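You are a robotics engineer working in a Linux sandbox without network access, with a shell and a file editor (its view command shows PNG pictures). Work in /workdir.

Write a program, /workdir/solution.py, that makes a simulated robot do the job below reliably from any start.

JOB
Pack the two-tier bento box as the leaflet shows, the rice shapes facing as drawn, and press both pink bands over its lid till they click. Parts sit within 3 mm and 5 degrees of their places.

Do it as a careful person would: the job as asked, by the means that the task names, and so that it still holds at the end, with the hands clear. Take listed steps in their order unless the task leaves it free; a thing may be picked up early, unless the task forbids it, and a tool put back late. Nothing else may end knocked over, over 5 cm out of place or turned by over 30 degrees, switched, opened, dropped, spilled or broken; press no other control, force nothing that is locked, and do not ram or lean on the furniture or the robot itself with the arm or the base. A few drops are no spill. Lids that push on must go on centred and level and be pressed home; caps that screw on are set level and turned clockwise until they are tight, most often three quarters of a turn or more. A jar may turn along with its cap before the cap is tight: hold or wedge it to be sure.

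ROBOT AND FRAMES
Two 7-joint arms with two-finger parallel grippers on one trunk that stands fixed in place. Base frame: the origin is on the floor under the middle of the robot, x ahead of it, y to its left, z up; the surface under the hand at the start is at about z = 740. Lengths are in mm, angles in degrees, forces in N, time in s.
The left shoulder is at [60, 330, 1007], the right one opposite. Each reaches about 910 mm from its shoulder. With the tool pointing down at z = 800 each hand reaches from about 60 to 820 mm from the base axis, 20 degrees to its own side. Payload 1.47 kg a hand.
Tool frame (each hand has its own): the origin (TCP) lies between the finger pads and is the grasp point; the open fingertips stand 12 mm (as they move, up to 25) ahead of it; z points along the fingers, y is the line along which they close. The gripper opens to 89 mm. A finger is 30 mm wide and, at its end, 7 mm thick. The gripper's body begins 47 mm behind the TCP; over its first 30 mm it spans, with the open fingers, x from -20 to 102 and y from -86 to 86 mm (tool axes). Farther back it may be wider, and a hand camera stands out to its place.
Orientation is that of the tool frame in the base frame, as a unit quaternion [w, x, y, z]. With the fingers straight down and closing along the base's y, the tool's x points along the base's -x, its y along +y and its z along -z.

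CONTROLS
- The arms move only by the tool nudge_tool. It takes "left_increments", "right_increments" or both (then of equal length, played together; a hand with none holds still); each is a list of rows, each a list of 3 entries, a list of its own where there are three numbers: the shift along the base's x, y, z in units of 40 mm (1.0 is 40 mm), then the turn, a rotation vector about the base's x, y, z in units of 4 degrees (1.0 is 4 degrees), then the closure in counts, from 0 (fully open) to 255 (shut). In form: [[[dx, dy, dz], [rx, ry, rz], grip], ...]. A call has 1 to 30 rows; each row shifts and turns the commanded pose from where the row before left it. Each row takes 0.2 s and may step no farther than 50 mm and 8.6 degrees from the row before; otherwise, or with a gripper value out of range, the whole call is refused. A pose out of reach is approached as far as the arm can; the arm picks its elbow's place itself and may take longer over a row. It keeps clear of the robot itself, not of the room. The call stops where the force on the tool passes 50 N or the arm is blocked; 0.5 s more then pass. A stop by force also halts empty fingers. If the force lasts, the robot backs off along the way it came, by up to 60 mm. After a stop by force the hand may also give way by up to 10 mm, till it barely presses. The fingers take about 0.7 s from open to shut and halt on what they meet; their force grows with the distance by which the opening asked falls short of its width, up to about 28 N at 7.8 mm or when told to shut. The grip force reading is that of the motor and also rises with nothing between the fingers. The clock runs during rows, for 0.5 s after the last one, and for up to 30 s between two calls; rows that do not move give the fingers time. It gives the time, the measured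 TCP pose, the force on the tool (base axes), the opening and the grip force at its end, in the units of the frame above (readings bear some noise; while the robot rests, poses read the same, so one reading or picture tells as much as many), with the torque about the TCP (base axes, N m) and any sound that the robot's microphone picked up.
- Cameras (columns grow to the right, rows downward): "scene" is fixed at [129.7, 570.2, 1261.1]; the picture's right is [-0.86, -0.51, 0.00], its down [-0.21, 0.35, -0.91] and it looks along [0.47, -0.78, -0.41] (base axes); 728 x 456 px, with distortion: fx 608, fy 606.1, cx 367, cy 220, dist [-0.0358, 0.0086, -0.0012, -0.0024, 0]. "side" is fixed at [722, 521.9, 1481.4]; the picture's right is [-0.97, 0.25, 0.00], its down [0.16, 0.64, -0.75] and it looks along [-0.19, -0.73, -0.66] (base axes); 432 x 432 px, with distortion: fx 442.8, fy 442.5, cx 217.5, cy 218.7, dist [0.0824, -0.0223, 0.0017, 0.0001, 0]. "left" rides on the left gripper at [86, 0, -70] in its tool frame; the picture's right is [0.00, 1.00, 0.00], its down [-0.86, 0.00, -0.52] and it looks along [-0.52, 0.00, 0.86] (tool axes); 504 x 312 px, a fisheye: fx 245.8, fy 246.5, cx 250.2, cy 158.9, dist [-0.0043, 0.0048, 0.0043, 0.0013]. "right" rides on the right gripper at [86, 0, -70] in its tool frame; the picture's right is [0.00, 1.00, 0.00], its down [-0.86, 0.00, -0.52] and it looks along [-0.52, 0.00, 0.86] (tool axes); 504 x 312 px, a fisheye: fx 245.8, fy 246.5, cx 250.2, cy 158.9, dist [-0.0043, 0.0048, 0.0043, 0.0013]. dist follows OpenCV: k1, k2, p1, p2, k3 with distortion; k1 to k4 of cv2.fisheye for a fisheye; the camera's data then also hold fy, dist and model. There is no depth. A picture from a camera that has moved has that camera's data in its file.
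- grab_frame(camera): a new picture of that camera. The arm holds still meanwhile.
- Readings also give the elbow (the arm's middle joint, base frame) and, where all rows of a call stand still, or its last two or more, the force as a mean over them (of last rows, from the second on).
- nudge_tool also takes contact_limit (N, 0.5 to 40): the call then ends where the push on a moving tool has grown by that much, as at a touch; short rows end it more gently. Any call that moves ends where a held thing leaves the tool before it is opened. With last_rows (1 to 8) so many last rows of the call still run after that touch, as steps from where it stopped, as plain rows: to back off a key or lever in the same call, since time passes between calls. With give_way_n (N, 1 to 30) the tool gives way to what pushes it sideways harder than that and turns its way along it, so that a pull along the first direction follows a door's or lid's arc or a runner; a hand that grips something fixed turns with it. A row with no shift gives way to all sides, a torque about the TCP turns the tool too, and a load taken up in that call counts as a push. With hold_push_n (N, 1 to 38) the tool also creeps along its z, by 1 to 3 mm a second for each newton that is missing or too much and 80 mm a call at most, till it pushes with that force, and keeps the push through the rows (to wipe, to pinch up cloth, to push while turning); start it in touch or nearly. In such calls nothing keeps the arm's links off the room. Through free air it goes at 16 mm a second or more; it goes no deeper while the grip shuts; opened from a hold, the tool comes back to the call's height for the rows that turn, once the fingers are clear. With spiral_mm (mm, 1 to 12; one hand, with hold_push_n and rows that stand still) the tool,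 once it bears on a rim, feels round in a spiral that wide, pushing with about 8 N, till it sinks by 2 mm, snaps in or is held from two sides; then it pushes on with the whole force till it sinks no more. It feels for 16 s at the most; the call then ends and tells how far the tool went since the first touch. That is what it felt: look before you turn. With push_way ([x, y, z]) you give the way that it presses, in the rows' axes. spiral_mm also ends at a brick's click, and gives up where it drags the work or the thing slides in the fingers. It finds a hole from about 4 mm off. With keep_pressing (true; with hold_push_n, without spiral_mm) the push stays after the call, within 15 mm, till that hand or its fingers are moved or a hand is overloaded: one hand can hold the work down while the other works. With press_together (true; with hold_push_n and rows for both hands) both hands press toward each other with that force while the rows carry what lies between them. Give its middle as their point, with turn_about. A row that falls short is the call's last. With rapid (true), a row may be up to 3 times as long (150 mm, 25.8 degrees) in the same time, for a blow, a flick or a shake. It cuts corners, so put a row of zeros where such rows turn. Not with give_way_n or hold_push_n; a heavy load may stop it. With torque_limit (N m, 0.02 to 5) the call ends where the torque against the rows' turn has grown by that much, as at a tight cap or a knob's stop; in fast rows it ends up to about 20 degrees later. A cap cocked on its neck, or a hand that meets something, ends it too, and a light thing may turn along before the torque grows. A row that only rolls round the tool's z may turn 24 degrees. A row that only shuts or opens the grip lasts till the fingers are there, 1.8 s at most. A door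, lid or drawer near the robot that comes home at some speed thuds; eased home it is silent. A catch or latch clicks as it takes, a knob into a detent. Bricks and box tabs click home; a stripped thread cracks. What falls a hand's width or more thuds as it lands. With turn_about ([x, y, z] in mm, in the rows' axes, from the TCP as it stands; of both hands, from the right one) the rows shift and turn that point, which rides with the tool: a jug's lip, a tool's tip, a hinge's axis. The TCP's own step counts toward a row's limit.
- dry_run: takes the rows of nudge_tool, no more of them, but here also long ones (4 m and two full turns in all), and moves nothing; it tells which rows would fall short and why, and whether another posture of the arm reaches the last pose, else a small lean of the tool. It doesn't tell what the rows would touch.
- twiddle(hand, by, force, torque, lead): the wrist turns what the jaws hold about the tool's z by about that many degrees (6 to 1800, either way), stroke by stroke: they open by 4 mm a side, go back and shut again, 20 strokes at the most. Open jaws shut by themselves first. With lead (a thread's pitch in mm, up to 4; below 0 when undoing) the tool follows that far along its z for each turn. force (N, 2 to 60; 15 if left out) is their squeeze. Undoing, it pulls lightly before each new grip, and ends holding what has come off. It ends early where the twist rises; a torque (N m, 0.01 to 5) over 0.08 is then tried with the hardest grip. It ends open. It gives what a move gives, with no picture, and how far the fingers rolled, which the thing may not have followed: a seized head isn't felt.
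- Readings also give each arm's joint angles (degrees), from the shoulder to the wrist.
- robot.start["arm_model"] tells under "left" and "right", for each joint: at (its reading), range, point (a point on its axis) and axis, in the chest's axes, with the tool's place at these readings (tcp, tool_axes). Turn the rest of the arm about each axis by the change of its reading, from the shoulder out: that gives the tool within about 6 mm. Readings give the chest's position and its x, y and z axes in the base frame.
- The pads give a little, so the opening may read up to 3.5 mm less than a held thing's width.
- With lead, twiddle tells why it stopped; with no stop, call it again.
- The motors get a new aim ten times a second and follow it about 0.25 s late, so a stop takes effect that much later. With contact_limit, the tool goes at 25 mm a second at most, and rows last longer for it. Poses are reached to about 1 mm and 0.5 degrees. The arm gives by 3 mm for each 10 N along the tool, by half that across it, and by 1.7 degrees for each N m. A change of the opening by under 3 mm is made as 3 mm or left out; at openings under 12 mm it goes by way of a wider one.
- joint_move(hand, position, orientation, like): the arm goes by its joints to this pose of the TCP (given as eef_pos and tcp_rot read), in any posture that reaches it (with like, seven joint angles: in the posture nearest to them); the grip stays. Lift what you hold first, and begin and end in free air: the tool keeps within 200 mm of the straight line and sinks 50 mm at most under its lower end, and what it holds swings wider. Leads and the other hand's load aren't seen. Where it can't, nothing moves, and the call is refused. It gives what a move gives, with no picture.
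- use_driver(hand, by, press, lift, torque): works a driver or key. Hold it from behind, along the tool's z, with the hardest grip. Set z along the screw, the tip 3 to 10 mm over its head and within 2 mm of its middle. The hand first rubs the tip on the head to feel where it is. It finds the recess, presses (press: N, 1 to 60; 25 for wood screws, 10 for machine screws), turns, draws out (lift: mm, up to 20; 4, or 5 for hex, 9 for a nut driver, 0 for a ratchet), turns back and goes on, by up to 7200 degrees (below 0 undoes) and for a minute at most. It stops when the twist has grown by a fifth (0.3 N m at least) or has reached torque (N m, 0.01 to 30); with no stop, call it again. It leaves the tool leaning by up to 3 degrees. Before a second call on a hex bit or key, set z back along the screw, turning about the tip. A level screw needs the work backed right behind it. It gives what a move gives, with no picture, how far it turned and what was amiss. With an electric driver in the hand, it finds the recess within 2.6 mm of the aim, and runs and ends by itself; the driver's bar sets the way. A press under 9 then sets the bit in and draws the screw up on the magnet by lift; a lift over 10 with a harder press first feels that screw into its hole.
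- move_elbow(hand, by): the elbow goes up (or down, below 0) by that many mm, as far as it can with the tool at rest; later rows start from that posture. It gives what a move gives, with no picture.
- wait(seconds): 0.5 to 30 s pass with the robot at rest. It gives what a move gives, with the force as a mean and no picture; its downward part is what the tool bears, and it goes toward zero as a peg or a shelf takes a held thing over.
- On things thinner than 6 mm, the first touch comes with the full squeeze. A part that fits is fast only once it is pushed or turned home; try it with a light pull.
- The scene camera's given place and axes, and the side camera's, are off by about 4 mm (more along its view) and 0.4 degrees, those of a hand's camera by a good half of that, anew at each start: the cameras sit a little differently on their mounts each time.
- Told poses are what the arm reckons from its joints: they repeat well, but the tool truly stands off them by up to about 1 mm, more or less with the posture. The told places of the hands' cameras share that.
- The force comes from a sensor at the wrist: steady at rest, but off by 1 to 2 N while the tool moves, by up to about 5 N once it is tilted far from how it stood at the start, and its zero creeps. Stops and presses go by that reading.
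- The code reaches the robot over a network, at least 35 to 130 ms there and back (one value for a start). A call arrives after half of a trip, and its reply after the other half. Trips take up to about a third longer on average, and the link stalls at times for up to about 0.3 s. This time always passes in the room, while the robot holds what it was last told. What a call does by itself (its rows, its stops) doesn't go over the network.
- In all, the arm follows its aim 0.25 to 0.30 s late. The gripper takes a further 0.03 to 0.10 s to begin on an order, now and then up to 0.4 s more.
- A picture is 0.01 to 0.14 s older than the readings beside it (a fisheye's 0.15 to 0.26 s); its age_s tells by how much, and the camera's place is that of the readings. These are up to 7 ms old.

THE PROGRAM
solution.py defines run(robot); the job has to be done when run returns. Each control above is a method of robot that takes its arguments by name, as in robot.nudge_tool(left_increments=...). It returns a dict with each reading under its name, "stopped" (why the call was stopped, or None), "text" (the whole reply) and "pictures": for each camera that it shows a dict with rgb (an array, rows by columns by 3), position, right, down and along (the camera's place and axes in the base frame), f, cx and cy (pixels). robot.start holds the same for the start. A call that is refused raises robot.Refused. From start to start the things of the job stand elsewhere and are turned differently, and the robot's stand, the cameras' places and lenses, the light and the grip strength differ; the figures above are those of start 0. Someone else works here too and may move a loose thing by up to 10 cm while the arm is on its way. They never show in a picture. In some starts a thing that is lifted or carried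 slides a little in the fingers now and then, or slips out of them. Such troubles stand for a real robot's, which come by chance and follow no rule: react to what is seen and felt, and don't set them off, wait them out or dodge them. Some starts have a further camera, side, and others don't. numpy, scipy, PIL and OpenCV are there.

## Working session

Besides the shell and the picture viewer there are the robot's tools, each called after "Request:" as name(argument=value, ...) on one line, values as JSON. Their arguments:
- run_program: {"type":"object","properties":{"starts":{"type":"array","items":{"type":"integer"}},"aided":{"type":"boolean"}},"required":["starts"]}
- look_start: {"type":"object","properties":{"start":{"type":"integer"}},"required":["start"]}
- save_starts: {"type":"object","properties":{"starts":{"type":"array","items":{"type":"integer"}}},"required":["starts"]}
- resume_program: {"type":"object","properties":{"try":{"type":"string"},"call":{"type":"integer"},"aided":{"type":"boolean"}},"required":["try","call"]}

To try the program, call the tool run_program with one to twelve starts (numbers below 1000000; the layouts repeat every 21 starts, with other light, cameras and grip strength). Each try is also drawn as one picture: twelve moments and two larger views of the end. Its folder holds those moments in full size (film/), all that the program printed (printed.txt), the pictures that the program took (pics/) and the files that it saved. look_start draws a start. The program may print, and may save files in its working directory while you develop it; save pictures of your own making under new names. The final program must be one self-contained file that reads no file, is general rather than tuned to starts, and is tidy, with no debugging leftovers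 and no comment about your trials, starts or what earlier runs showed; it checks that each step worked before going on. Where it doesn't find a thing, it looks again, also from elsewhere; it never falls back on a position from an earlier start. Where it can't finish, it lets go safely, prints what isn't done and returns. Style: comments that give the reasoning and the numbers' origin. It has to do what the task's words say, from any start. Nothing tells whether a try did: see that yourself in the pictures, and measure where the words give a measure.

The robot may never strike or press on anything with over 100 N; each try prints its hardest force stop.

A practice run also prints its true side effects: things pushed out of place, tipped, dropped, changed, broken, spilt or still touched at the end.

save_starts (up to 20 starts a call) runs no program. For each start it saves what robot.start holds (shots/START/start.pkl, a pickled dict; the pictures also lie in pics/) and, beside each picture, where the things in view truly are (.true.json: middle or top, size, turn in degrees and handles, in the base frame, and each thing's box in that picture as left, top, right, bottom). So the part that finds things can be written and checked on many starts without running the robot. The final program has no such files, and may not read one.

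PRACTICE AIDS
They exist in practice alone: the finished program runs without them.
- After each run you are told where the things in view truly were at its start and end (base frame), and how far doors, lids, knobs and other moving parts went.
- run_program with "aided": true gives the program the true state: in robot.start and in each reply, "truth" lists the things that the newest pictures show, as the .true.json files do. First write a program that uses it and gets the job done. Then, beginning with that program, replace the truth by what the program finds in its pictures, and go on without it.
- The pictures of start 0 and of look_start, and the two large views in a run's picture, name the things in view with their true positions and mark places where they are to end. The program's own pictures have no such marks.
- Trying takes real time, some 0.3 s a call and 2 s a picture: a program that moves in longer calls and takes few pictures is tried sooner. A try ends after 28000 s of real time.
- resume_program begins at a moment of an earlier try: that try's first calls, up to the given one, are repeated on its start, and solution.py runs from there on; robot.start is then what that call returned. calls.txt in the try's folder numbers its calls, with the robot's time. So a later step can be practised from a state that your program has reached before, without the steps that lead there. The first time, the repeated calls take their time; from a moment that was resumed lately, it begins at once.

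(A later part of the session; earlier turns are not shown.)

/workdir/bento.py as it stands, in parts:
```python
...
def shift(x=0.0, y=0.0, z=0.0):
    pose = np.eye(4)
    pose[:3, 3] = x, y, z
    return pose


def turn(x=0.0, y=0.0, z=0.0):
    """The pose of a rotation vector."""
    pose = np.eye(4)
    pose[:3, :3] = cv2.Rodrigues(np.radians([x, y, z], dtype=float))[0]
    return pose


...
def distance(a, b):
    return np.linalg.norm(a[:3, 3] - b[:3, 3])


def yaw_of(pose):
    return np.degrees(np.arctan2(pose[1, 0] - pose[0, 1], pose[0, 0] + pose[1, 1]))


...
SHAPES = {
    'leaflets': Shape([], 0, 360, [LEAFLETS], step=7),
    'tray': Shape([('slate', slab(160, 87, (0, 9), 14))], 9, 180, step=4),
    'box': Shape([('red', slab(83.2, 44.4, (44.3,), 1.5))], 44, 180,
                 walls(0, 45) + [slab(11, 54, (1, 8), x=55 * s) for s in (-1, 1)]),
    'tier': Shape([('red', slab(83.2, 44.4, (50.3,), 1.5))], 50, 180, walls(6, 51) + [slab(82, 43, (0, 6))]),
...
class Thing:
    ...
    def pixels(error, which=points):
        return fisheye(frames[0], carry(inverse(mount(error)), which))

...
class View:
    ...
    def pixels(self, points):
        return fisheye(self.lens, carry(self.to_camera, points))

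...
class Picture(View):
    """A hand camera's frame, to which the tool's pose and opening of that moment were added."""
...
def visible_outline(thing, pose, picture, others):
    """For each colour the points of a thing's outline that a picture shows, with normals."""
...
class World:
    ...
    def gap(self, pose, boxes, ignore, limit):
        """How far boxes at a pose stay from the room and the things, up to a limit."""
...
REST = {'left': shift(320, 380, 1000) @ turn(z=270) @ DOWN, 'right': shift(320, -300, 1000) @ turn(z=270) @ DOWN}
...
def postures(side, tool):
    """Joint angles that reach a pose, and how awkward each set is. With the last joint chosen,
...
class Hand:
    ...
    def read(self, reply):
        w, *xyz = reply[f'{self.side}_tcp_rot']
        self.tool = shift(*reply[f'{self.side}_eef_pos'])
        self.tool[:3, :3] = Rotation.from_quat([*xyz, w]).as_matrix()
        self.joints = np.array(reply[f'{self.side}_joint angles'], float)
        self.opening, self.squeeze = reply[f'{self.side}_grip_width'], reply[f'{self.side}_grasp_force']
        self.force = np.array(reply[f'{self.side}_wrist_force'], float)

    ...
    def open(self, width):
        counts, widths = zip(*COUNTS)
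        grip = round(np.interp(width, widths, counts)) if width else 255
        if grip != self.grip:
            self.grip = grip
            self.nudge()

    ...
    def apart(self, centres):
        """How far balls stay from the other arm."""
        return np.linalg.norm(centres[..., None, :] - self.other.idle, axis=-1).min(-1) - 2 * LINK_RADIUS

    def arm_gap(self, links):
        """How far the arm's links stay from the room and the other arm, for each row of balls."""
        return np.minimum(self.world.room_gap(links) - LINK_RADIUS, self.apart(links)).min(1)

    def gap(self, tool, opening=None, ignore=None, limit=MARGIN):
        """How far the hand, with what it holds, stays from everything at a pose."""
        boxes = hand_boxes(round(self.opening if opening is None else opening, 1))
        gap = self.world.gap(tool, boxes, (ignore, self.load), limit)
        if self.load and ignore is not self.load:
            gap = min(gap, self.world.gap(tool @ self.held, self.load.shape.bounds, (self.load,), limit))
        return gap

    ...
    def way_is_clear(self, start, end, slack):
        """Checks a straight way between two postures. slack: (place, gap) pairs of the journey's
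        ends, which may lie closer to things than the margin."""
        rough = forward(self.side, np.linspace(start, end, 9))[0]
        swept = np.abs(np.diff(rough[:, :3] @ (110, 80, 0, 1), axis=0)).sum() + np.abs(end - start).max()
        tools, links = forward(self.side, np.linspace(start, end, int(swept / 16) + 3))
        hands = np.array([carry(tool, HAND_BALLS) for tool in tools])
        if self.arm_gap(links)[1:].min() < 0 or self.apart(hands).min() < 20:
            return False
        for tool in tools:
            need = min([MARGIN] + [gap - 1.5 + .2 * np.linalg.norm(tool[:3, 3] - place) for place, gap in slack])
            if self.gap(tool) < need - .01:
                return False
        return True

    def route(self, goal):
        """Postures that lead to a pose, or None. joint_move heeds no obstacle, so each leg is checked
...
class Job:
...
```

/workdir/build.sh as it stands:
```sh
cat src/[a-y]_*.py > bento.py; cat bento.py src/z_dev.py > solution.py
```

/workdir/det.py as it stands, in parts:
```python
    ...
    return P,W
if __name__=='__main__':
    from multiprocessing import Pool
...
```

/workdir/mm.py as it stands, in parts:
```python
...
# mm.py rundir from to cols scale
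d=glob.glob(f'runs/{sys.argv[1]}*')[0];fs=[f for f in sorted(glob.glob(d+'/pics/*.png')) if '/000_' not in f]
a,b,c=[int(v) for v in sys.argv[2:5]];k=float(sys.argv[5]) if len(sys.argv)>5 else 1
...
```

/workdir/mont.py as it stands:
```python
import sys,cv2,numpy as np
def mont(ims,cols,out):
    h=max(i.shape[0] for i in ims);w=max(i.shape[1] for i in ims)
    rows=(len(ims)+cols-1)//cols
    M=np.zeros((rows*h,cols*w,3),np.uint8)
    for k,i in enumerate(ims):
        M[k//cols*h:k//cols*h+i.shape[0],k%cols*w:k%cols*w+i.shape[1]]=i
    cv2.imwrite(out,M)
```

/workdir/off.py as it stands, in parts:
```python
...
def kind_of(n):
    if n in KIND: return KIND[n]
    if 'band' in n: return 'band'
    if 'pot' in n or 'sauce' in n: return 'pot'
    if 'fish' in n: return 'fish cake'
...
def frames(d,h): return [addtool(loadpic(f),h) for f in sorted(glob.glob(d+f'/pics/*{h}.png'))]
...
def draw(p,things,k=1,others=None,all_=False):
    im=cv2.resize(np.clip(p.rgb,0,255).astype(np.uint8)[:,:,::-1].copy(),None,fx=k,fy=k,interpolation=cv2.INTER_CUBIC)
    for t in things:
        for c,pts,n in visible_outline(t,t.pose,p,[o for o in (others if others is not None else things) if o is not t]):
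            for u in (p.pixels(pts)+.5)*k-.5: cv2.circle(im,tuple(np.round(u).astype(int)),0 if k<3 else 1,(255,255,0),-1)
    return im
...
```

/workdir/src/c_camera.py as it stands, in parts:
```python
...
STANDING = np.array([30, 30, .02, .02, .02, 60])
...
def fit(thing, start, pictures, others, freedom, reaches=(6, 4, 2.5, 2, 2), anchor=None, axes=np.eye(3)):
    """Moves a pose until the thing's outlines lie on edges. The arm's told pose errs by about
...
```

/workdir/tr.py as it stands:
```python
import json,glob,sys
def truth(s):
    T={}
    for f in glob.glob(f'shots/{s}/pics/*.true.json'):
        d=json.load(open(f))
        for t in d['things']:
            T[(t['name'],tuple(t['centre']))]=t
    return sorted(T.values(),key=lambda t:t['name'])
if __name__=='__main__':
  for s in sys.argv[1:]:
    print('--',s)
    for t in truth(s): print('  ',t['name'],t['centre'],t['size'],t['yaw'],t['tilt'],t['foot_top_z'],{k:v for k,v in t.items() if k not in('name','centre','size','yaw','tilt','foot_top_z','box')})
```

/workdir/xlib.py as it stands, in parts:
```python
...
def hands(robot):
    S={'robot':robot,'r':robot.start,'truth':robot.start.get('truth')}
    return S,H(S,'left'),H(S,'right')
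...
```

```bash
cd /workdir && python - <<'E'
def sub(f,a,b,n=1):
    s=open(f).read(); assert a in s,(f,a); open(f,'w').write(s.replace(a,b,n))
sub('src/e_arm.py',"""        if self.arm_gap(links)[1:].min() < 0 or self.apart(hands).min() < 20:""",
"""        # An arm that starts too near to something may leave, but not come nearer.
        gaps = np.minimum(self.arm_gap(links), self.apart(hands).min(1) - 20)
        if gaps.min() < min(gaps[0] - 3, 0):""")
E
sh build.sh; cat > t.py <<'E'
import pickle
from bento import *
np.set_printoptions(precision=0,suppress=True,linewidth=200)
class R: pass
for s in range(40):
    r=R();r.start=pickle.load(open(f'shots/{s}/start.pkl','rb'))
    j=Job(r);h=j.hands[1]
    t=shift(y=max(-300-h.tool[1,3],0))@h.tool
    J,c=postures('right',t)
    d=np.abs(J-h.joints).max(1) if len(J) else None
    if d is not None and d.min()<25: h.joints=J[d.argmin()];h.tool=t
    p=h.route(REST['right'])
    print(s,None if p is None else len(p),'' if p else (h.joints,h.gap(h.tool),d.min()),end='; ')
E
python t.py
```

```text
0 2 ; 1 2 ; 2 2 ; 3 2 ; 4 2 ; 5 2 ; 6 2 ; 7 2 ; 8 2 ; 9 2 ; 10 2 ; 11 2 ; 12 2 ; 13 2 ; 14 2 ; 15 2 ; 16 2 ; 17 2 ; 18 2 ; 19 2 ; 20 2 ; 21 2 ; 22 2 ; 23 2 ; 24 2 ; 25 2 ; 26 2 ; 27 2 ; 28 2 ; 29 2 ; 30 2 ; 31 2 ; 32 2 ; 33 2 ; 34 2 ; 35 2 ; 36 2 ; 37 2 ; 38 2 ; 39 2 ; 
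```

Request:
run_program(starts=[12], aided=true)

```text
start 12: the program ran to its end; ended at 292 s after 228 calls; force stops 0; side effects: bento heart1 is still touched; picture: runs/025_start12/film.png
truly, at the start (base frame, mm): bento box middle [464.0, 36.0, 762.0], turned -180.0 degrees; upper bento tier middle [789.0, 164.0, 766.0], turned 175.0 degrees; bento lid middle [801.0, -148.0, 760.0], turned -91.0 degrees; green divider middle [620.0, 145.0, 764.0], turned -90.0 degrees; green divider middle [620.0, 105.0, 764.0], turned -90.0 degrees; green divider middle [620.0, 65.0, 764.0], turned -90.0 degrees; green divider middle [620.0, 25.0, 764.0], turned -90.0 degrees; heart onigiri middle [561.0, -265.0, 762.0], turned -113.0 degrees; heart onigiri middle [707.0, -218.0, 753.0], turned 57.0 degrees; triangle onigiri middle [605.0, -377.0, 762.0], turned 109.0 degrees; orange food cup middle [641.0, -74.0, 750.0], turned 65.0 degrees; omelette roll middle [678.0, -147.0, 753.0], turned -118.0 degrees; orange food cup middle [652.0, -454.0, 755.0], turned -92.0 degrees; omelette roll middle [506.0, -441.0, 758.0], turned -163.0 degrees; cherry tomato middle [744.0, -416.0, 761.0], turned -71.0 degrees; meatball middle [460.0, -312.0, 752.0], turned 158.0 degrees
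truly, at the end (base frame, mm): bento box middle [344.0, -30.0, 762.0], turned 90.0 degrees; upper bento tier middle [789.0, 164.0, 766.0], turned 175.0 degrees; bento lid middle [801.0, -148.0, 760.0], turned -91.0 degrees; green divider middle [620.0, 145.0, 764.0], turned -90.0 degrees; green divider middle [620.0, 105.0, 764.0], turned -90.0 degrees; green divider middle [344.0, -59.0, 760.0], turned -90.0 degrees; green divider middle [344.0, -2.0, 760.0], turned -90.0 degrees; heart onigiri middle [344.0, 26.0, 757.0], turned -95.0 degrees; heart onigiri middle [707.0, -217.0, 753.0], turned 57.0 degrees; triangle onigiri middle [340.0, -33.0, 757.0], turned 149.0 degrees; orange food cup middle [641.0, -74.0, 750.0], turned 65.0 degrees; omelette roll middle [678.0, -147.0, 753.0], turned -118.0 degrees; orange food cup middle [652.0, -454.0, 755.0], turned -92.0 degrees; omelette roll middle [506.0, -441.0, 758.0], turned -163.0 degrees; cherry tomato middle [744.0, -416.0, 761.0], turned -71.0 degrees; meatball middle [460.0, -312.0, 752.0], turned 158.0 degrees
CRASH ion.py", line 1307, in take
    self.check_load(STANDING)
    ~~~~~~~~~~~~~~~^^^^^^^^^^
  File "solution.py", line 1471, in w
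    r=o(*a,**k)
  File "solution.py", line 1318, in check_load
    raise Setback(f'the {hand.load.kind} is not in the hand')
<run_path>.Setback: the heart is not in the hand

end 292s calls 228 pics 46 real 236
```

```bash
cd /workdir && cat > lg.sh <<'E'
# lg.sh run [grep pattern]
for d in runs/$1_*; do echo "#### $d"; grep -E "${2:-.}" $d/log.txt | cut -c1-${3:-220}; done
E
sh lg.sh 025
```

```text
#### runs/025_start12
48s c43 p12 survey wall -481.0 leaf [ 866. -335.] tray:0.35 box:0.51 tier:0.63 lid:0.46 band:0.69 band:0.62 divider:0.50 divider:0.50 divider:0.51 divider:0.49 roll:0.61 roll:0.63 pot:0.69 heart:0.54 heart:0.48 triangle:
73s c49 p14  locate box 462.9,35.1,740.0 y0.1 t0.0 m0.49 | true [464.0, 36.0, 762.0] y-180.0 t0 err [-1.1 -0.9  0.5] dy0.1
73s c49 p14  ASIDE box
73s c49 p14  take right 462.8,81.1,794.6 y0.1 t0.0 (22, 4, 0, 14)
82s c56 p15   hover 462.5,36.2,740.8 y0.1 t0.0 m0.40 e0.58 n50 | true [464.0, 36.0, 762.0] y-180.0 t0 err [-1.5  0.2  1.3] dy0.1
83s c57 p15   grip 4.1 26.1 [0.1 0.2 0.4]
84s c59 p16   load m0.29 e0.56 n25 d [-0.7  0.7 -0. ] [ 0.  0. -0.] 4.1 25.7 | true [464.0, 36.0, 763.0] y-180.0 t0 err [-1.   0.9 -0. ] dy0.0
91s c65 p17   load m0.42 e0.71 n26 d [-0.2  0.  -1.1] [ 0.  -0.7  0. ] 4.1 26.2 | true [339.0, -31.0, 793.0] y90.0 t0 err [0.6 0.5 2. ] dy0.0
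93s c66 p17   release 339.8,-30.9,742.0 y-90.1 t0.5 [-0.1  0.6  0.6]
100s c72 p18   stack 338.8,-33.8,741.9 y-90.2 t0.5 m0.44 e0.65 n53 | true [339.0, -32.0, 763.0] y90.0 t0 err [-0.2 -1.6  1.4] dy-0.2
100s c72 p18 == divider (-28.3, 0, 4)
112s c80 p20  locate divider 620.1,24.8,748.0 y89.9 t0.0 m0.52 | true [620.0, 25.0, 764.0] y-90.0 t0 err [ 0.1 -0.2  0.5] dy-0.1
112s c80 p20  take right 620.1,24.8,794.6 y179.9 t0.0 (20, 4, 0, 12)
119s c86 p21   hover 619.9,25.3,747.0 y89.9 t0.0 m0.60 e0.78 n48 | true [620.0, 25.0, 764.0] y-90.0 t0 err [-0.1  0.3 -0.5] dy-0.1
120s c87 p21   grip 4.1 25.7 [0.1 0.2 0.4]
121s c89 p22   load m0.37 e0.67 n15 d [-1.2  0.2  0. ] [-0.   0.  -0.2] 4.1 26.3 | true [620.0, 25.0, 765.0] y-90.0 t1 err [-1.2  0.3 -1.5] dy0.1
128s c95 p23   load m0.27 e0.60 n15 d [-0.1  0.  -0. ] [0.  0.2 0. ] 4.1 25.6 | true [340.0, -5.0, 824.0] y-90.0 t1 err [-1.5  0.1 -1.7] dy-0.1
128s c95 p23   stack 340.2,-30.7,740.2 y-90.4 t0.5 m0.49 e0.54 n51 | true [339.0, -32.0, 763.0] y90.0 t0 err [ 1.2  1.5 -0.3] dy-0.4
133s c98 p23    .. nudge_tool stopped in row 13 (right hand): the force on the tool changed by as much as was asked; the commanded pose now lies on the row's line, as far along as the tool got None [([342.2, -1.7, 789.7]
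133s c98 p23   release 340.6,-2.3,743.1 y89.8 t0.5 [ 0.1 -0.1  0.7]
140s c104 p24   stack 342.6,-30.4,741.1 y-90.6 t0.5 m0.25 e0.49 n38 | true [342.0, -30.0, 763.0] y89.0 t0 err [ 0.7 -0.2  0.6] dy0.4
140s c104 p24   RESULT divider 1.0,0.7,-0.0 y-180.0 t0.0 m0.64 e0.82 n47 true [ 0.3 -0.3] y-180.0 t0 z744.0
140s c104 p24 == divider (28.3, 0, 4)
150s c112 p26  locate divider 619.9,65.3,748.0 y90.1 t0.0 m0.54 | true [620.0, 65.0, 764.0] y-90.0 t0 err [-0.1  0.3  0.5] dy0.1
150s c112 p26  take right 619.9,65.3,794.6 y-179.9 t0.0 (20, 4, 0, 12)
156s c118 p27   hover 620.2,65.0,747.5 y90.1 t0.0 m0.59 e0.75 n48 | true [620.0, 65.0, 764.0] y-90.0 t0 err [ 0.2 -0.   0. ] dy0.1
158s c119 p27   grip 4.1 25.6 [0. 0. 0.]
159s c121 p28   load m0.35 e0.63 n15 d [-1.2 -0.  -0. ] [-0.   0.   0.4] 4.1 25.8 | true [620.0, 65.0, 765.0] y-90.0 t1 err [-1.2  0.  -1. ] dy-0.5
165s c127 p29   load m0.27 e0.62 n15 d [-0.  -0.  -0.1] [-0.   0.3 -0. ] 4.1 25.4 | true [343.0, -58.0, 822.0] y-90.0 t0 err [-0.8 -0.2 -0.2] dy-0.8
165s c127 p29   stack 342.7,-31.0,739.8 y-90.3 t0.5 m0.42 e0.55 n50 | true [342.0, -30.0, 763.0] y89.0 t0 err [ 0.8 -0.8 -0.7] dy0.7
171s c130 p29    .. nudge_tool stopped in row 13 (right hand): the force on the tool changed by as much as was asked; the commanded pose now lies on the row's line, as far along as the tool got None [([344.3, -58.9, 790.
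171s c130 p29   release 342.7,-59.1,743.8 y89.7 t0.3 [0.2 0.  0.6]
178s c136 p30   stack 344.1,-31.2,740.1 y-90.5 t0.5 m0.31 e0.49 n47 | true [344.0, -30.0, 763.0] y90.0 t0 err [ 0.2 -1.  -0.4] dy-0.5
178s c136 p30   RESULT divider 0.4,0.8,-0.0 y-179.3 t0.0 m0.63 e0.81 n47 true [0.7 0.3] y-180.0 t0 z744.0
178s c136 p30 == heart (-57, 0, 4)
189s c144 p32  locate heart 560.9,-264.9,749.0 y-113.2 t0.0 m0.48 | true [561.0, -265.0, 762.0] y-113.0 t0 err [-0.1  0.1  0.1] dy-0.2
189s c144 p32  take right 560.9,-264.9,782.9 y66.8 t0.0 (54, 40.7, 38.5, 47)
199s c150 p33   hover 560.8,-265.5,748.4 y-113.2 t0.0 m0.52 e0.67 n82 | true [561.0, -265.0, 762.0] y-113.0 t0 err [-0.2 -0.5 -0.5] dy-0.2
200s c151 p33   grip 39.3 5.6 [ 0.  -0.2  0.3]
202s c153 p34   load m0.21 e0.34 n43 d [-0.2  1.1  0. ] [-0.  -0.  -3.8] 39.6 4.6 | true [561.0, -265.0, 762.0] y-113.0 t0 err [-1.6 -0.  -0.2] dy3.6
207s c159 p35   load m0.34 e0.52 n43 d [-0.5 -0.1  0.8] [ 0.  -1.8 -0. ] 39.6 4.4 | true [293.0, -5.0, 847.0] y-95.0 t1 err [-1.1  0.  -0.9] dy4.3
207s c159 p35   stack 343.1,-31.5,742.0 y-90.2 t0.5 m0.33 e0.64 n39 | true [344.0, -30.0, 763.0] y90.0 t0 err [-0.8 -1.3  1.5] dy-0.2
213s c162 p35   release 343.6,25.6,745.5 y-90.3 t0.4 [ 0.  -0.1 -0.4]
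224s c171 p36   stack 344.0,-30.2,742.3 y-89.7 t0.5 m0.39 e0.67 n27 | true [344.0, -30.0, 762.0] y90.0 t0 err [0.1 0.  2.8] dy0.3
224s c171 p36   RESULT heart 0.7,0.6,-0.0 y-5.6 t0.1 m0.44 e0.61 n73 true [1.  0.3] y-185.0 t0 z744.0
224s c171 p36 == triangle (0, 0, 4)
242s c184 p38  locate triangle 609.7,-375.2,749.0 y-10.2 t0.0 m0.48 | true [605.0, -377.0, 762.0] y109.0 t0 err [4.7 1.8 0.2] dy0.8
242s c184 p38  take right 612.9,-377.9,782.8 y-130.2 t0.0 (55, 41.6, 39.4, 48)
249s c190 p39   hover 608.7,-374.5,748.5 y-10.6 t0.0 m0.37 e0.52 n72 | true [605.0, -377.0, 762.0] y109.0 t0 err [ 3.7  2.5 -0.3] dy0.4
250s c191 p39   grip 40.5 2.2 [ 0.  -0.1  0.1]
251s c193 p40   load m0.20 e0.29 n42 d [0.6 1.1 0. ] [-0.   0.  -2.2] 40.5 2.7 | true [605.0, -376.0, 762.0] y109.0 t0 err [ 4.3  1.1 -0.5] dy2.4
259s c200 p41   load m0.17 e0.38 n43 d [-0.3 -0.   0.1] [ 0.   1.6 -0. ] 40.5 2.6 | true [341.0, -34.0, 851.0] y148.0 t1 err [ 2.6  3.1 -1.1] dy2.5
259s c200 p41   stack 343.3,-29.4,743.0 y-89.8 t0.5 m0.44 e0.69 n34 | true [344.0, -30.0, 762.0] y90.0 t0 err [-0.6  0.8  3.5] dy0.2
264s c203 p41   release 343.0,-28.8,748.5 y30.3 t0.1 [-0.1  0.1 -0.2]
270s c209 p42   stack 343.4,-27.4,742.4 y-90.0 t0.5 m0.49 e0.75 n32 | true [344.0, -30.0, 762.0] y90.0 t0 err [-0.5  2.8  2.9] dy0.0
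270s c209 p42   RESULT triangle 1.1,-1.9,-0.0 y118.5 t0.0 m0.42 e0.57 n66 true [ 3. -4.] y59.0 t0 z744.0
270s c209 p42 == heart (57, 0, 4)
283s c219 p44  locate heart 707.3,-217.1,740.0 y57.5 t0.0 m0.46 | true [707.0, -218.0, 753.0] y57.0 t0 err [0.3 0.9 0.1] dy0.5
283s c219 p44  take right 707.3,-217.1,773.9 y-122.5 t0.0 (54, 40.7, 38.5, 47)
290s c225 p45   hover 707.5,-216.9,739.6 y57.6 t0.0 m0.35 e0.50 n82 | true [707.0, -218.0, 753.0] y57.0 t0 err [ 0.5  1.1 -0.3] dy0.6
291s c226 p45   grip 39.6 3.9 [-0.2 -0.4  0.5]
292s c228 p46  SETBACK the heart is not in the hand m0.06 e0.19 n43
292s c228 p46 Traceback (most recent call last):
  File "solution.py", line 1504, in run
    try: _run(_R(robot))
         ~~~~^^^^^^^^^^^
  File "solution.py", line 1436, in run
    job.pack(step)
    ~~~~~~~~^^^^^^
  File "solution.py", line 1471, in w
    r=o(*a,**k)
  File "solution.py", line 1424, in pack
    self.take(carry_)
    ~~~~~~~~~^^^^^^^^
  File "solution.py", line 1471, in w
    r=o(*a,**k)
  File "solution.py", line 1307, in take
    self.check_load(STANDING)
    ~~~~~~~~~~~~~~~^^^^^^^^^^
  File "solution.py", line 1471, in w
    r=o(*a,**k)
  File "solution.py", line 1318, in check_load
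    raise Setback(f'the {hand.load.kind} is not in the hand')
<run_path>.Setback: the heart is not in the hand
```

```bash
cd /workdir && ls runs/025_start12/pics | head -8 && cat > rv.py <<'E'
# rv.py: pictures of a run of the real program
import sys,glob,pickle,cv2,numpy as np
from bento import *
from mont import mont
from off import draw,kind_of
np.set_printoptions(precision=1,suppress=True,linewidth=200)
class Run:
    def __init__(s,name):
        s.d=glob.glob(f'runs/{name}*')[0] if '_' not in name else f"runs/{name.split('_')[0]}_start{name.split('_')[1]}"
        s.F={f['n']:f for f in pickle.load(open(s.d+'/frames.pkl','rb'))}
        s.files=[f for f in sorted(glob.glob(s.d+'/pics/*.png')) if '/000_' not in f]
        s.last={}
        for f in s.F.values(): s.last[f['side']]=f
    def frame(s,n): return dict(s.F[n],rgb=cv2.imread(s.files[n-1])[:,:,::-1].copy())
    def pic(s,n):
        f=s.frame(n);l=s.last[f['side']];return Picture(f,l['mount'],l['white'])
    def things(s,n): return [Thing(k,p) for k,p in s.F[n]['things']]
    def truth(s,n):
        out=[]
        for t in s.F[n]['truth'] or []:
            k=kind_of(t['name'])
            if k is None: continue
            sh=SHAPES[k];th=Thing(k,shift(*t['centre'])@turn(z=t['yaw'])@shift(0,-4.1*(k=='triangle'),-sh.height/2));th.t=t;out.append(th)
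        return out
def zoom(p,things,c,r=60,k=3,others=None,g=.8):
    M=np.array([[k,0,-(c[0]-r)*k],[0,k,-(c[1]-r)*k]],float)
    im=cv2.warpAffine(np.clip(p.rgb,0,255).astype(np.uint8)[:,:,::-1].copy(),M,(int(2*r*k),int(2*r*k)),flags=cv2.INTER_CUBIC)
    im=(255*(im/255.)**g).astype(np.uint8)
    for t in things:
        for _,pts,n in visible_outline(t,t.pose,p,[o for o in (others or things) if o is not t and o.kind not in('leaflets','tray')]):
            for u in p.pixels(pts)@M[:,:2].T+M[:,2]: cv2.circle(im,tuple(np.round(u).astype(int)),1,(255,255,0),-1)
    return im
if __name__=='__main__':
    R=Run(sys.argv[1]);ims=[]
    k=float(sys.argv[2])
    for n in map(int,sys.argv[4:]):
        p=R.pic(n);im=draw(p,[t for t in R.things(n) if t.kind not in('leaflets','tray')],k if k>1 else 1)
        cv2.putText(im,str(n),(2,14),0,.5,(0,255,255),1);ims.append(im if k>=1 else cv2.resize(im,None,fx=k,fy=k,interpolation=cv2.INTER_AREA))
    mont(ims,int(sys.argv[3]),'v/a.png')
E
python - <<'E'
from rv import *
R=Run('025');ims=[]
for n in (34,35,40,41,46,22):
    p=R.pic(n);T=R.things(n);t=min([t for t in T if t.kind in('heart','triangle','divider')],key=lambda t:distance(t.pose,p.tool))
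    ims.append(zoom(p,[t],p.pixels(t.middle),70,2.5))
mont(ims,3,'v/a.png')
E
```

```text
000_left.json
000_left.png
000_right.json
000_right.png
000_scene.json
000_scene.png
000_side.json
000_side.png
```

View /workdir/v/a.png

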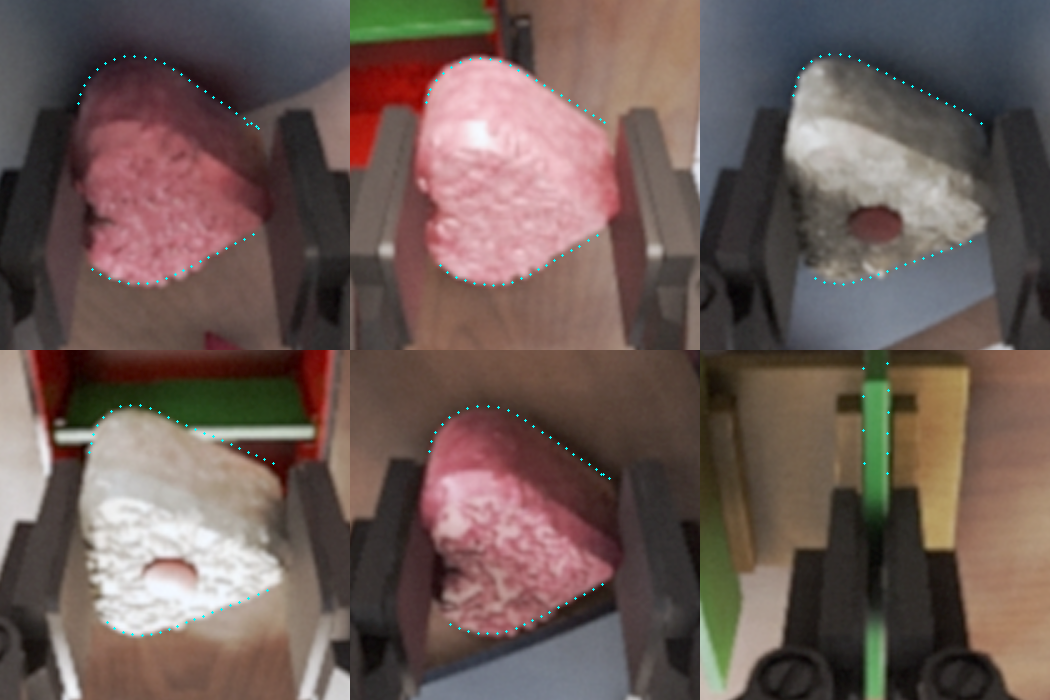

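```bash
cd /workdir && python - <<'E'
from rv import *
R=Run('025');ims=[]
for n in (18,24,30,36,41,42):
    p=R.pic(n);T=R.things(n);b=[t for t in T if t.kind=='box'][0];tr=[t for t in R.truth(n) if t.kind=='box'][0]
    st=shift(*tr.pose[:2,3],740)@turn(z=tr.t['yaw'])
    r=fit(b,st,[p],T,STANDING,anchor=p);b.pose=r.pose
    print(n,(r.pose-st)[:3,3],round(yaw_of(r.pose)-tr.t['yaw'],1),r.merit,r.points)
    if n in(18,24,36,42): ims.append(draw(p,[b],1.5,T))
mont(ims,2,'v/a.png')
E
```

```text
18 [ 0.1 -0.8  0. ] -0.0 0.3709298790006736 54
24 [ 1. -0.  0.] 0.1 0.2333409565998054 40
30 [-0.1 -1.3 -0. ] -0.6 0.3021435759753031 47
36 [1.  0.6 0. ] 0.6 0.29903950559659226 27
41 [ 0.1  0.9 -0. ] 0.2 0.2895510338787883 35
42 [ 0.3 -0.1 -0. ] 0.2 0.28592817753827315 32
```

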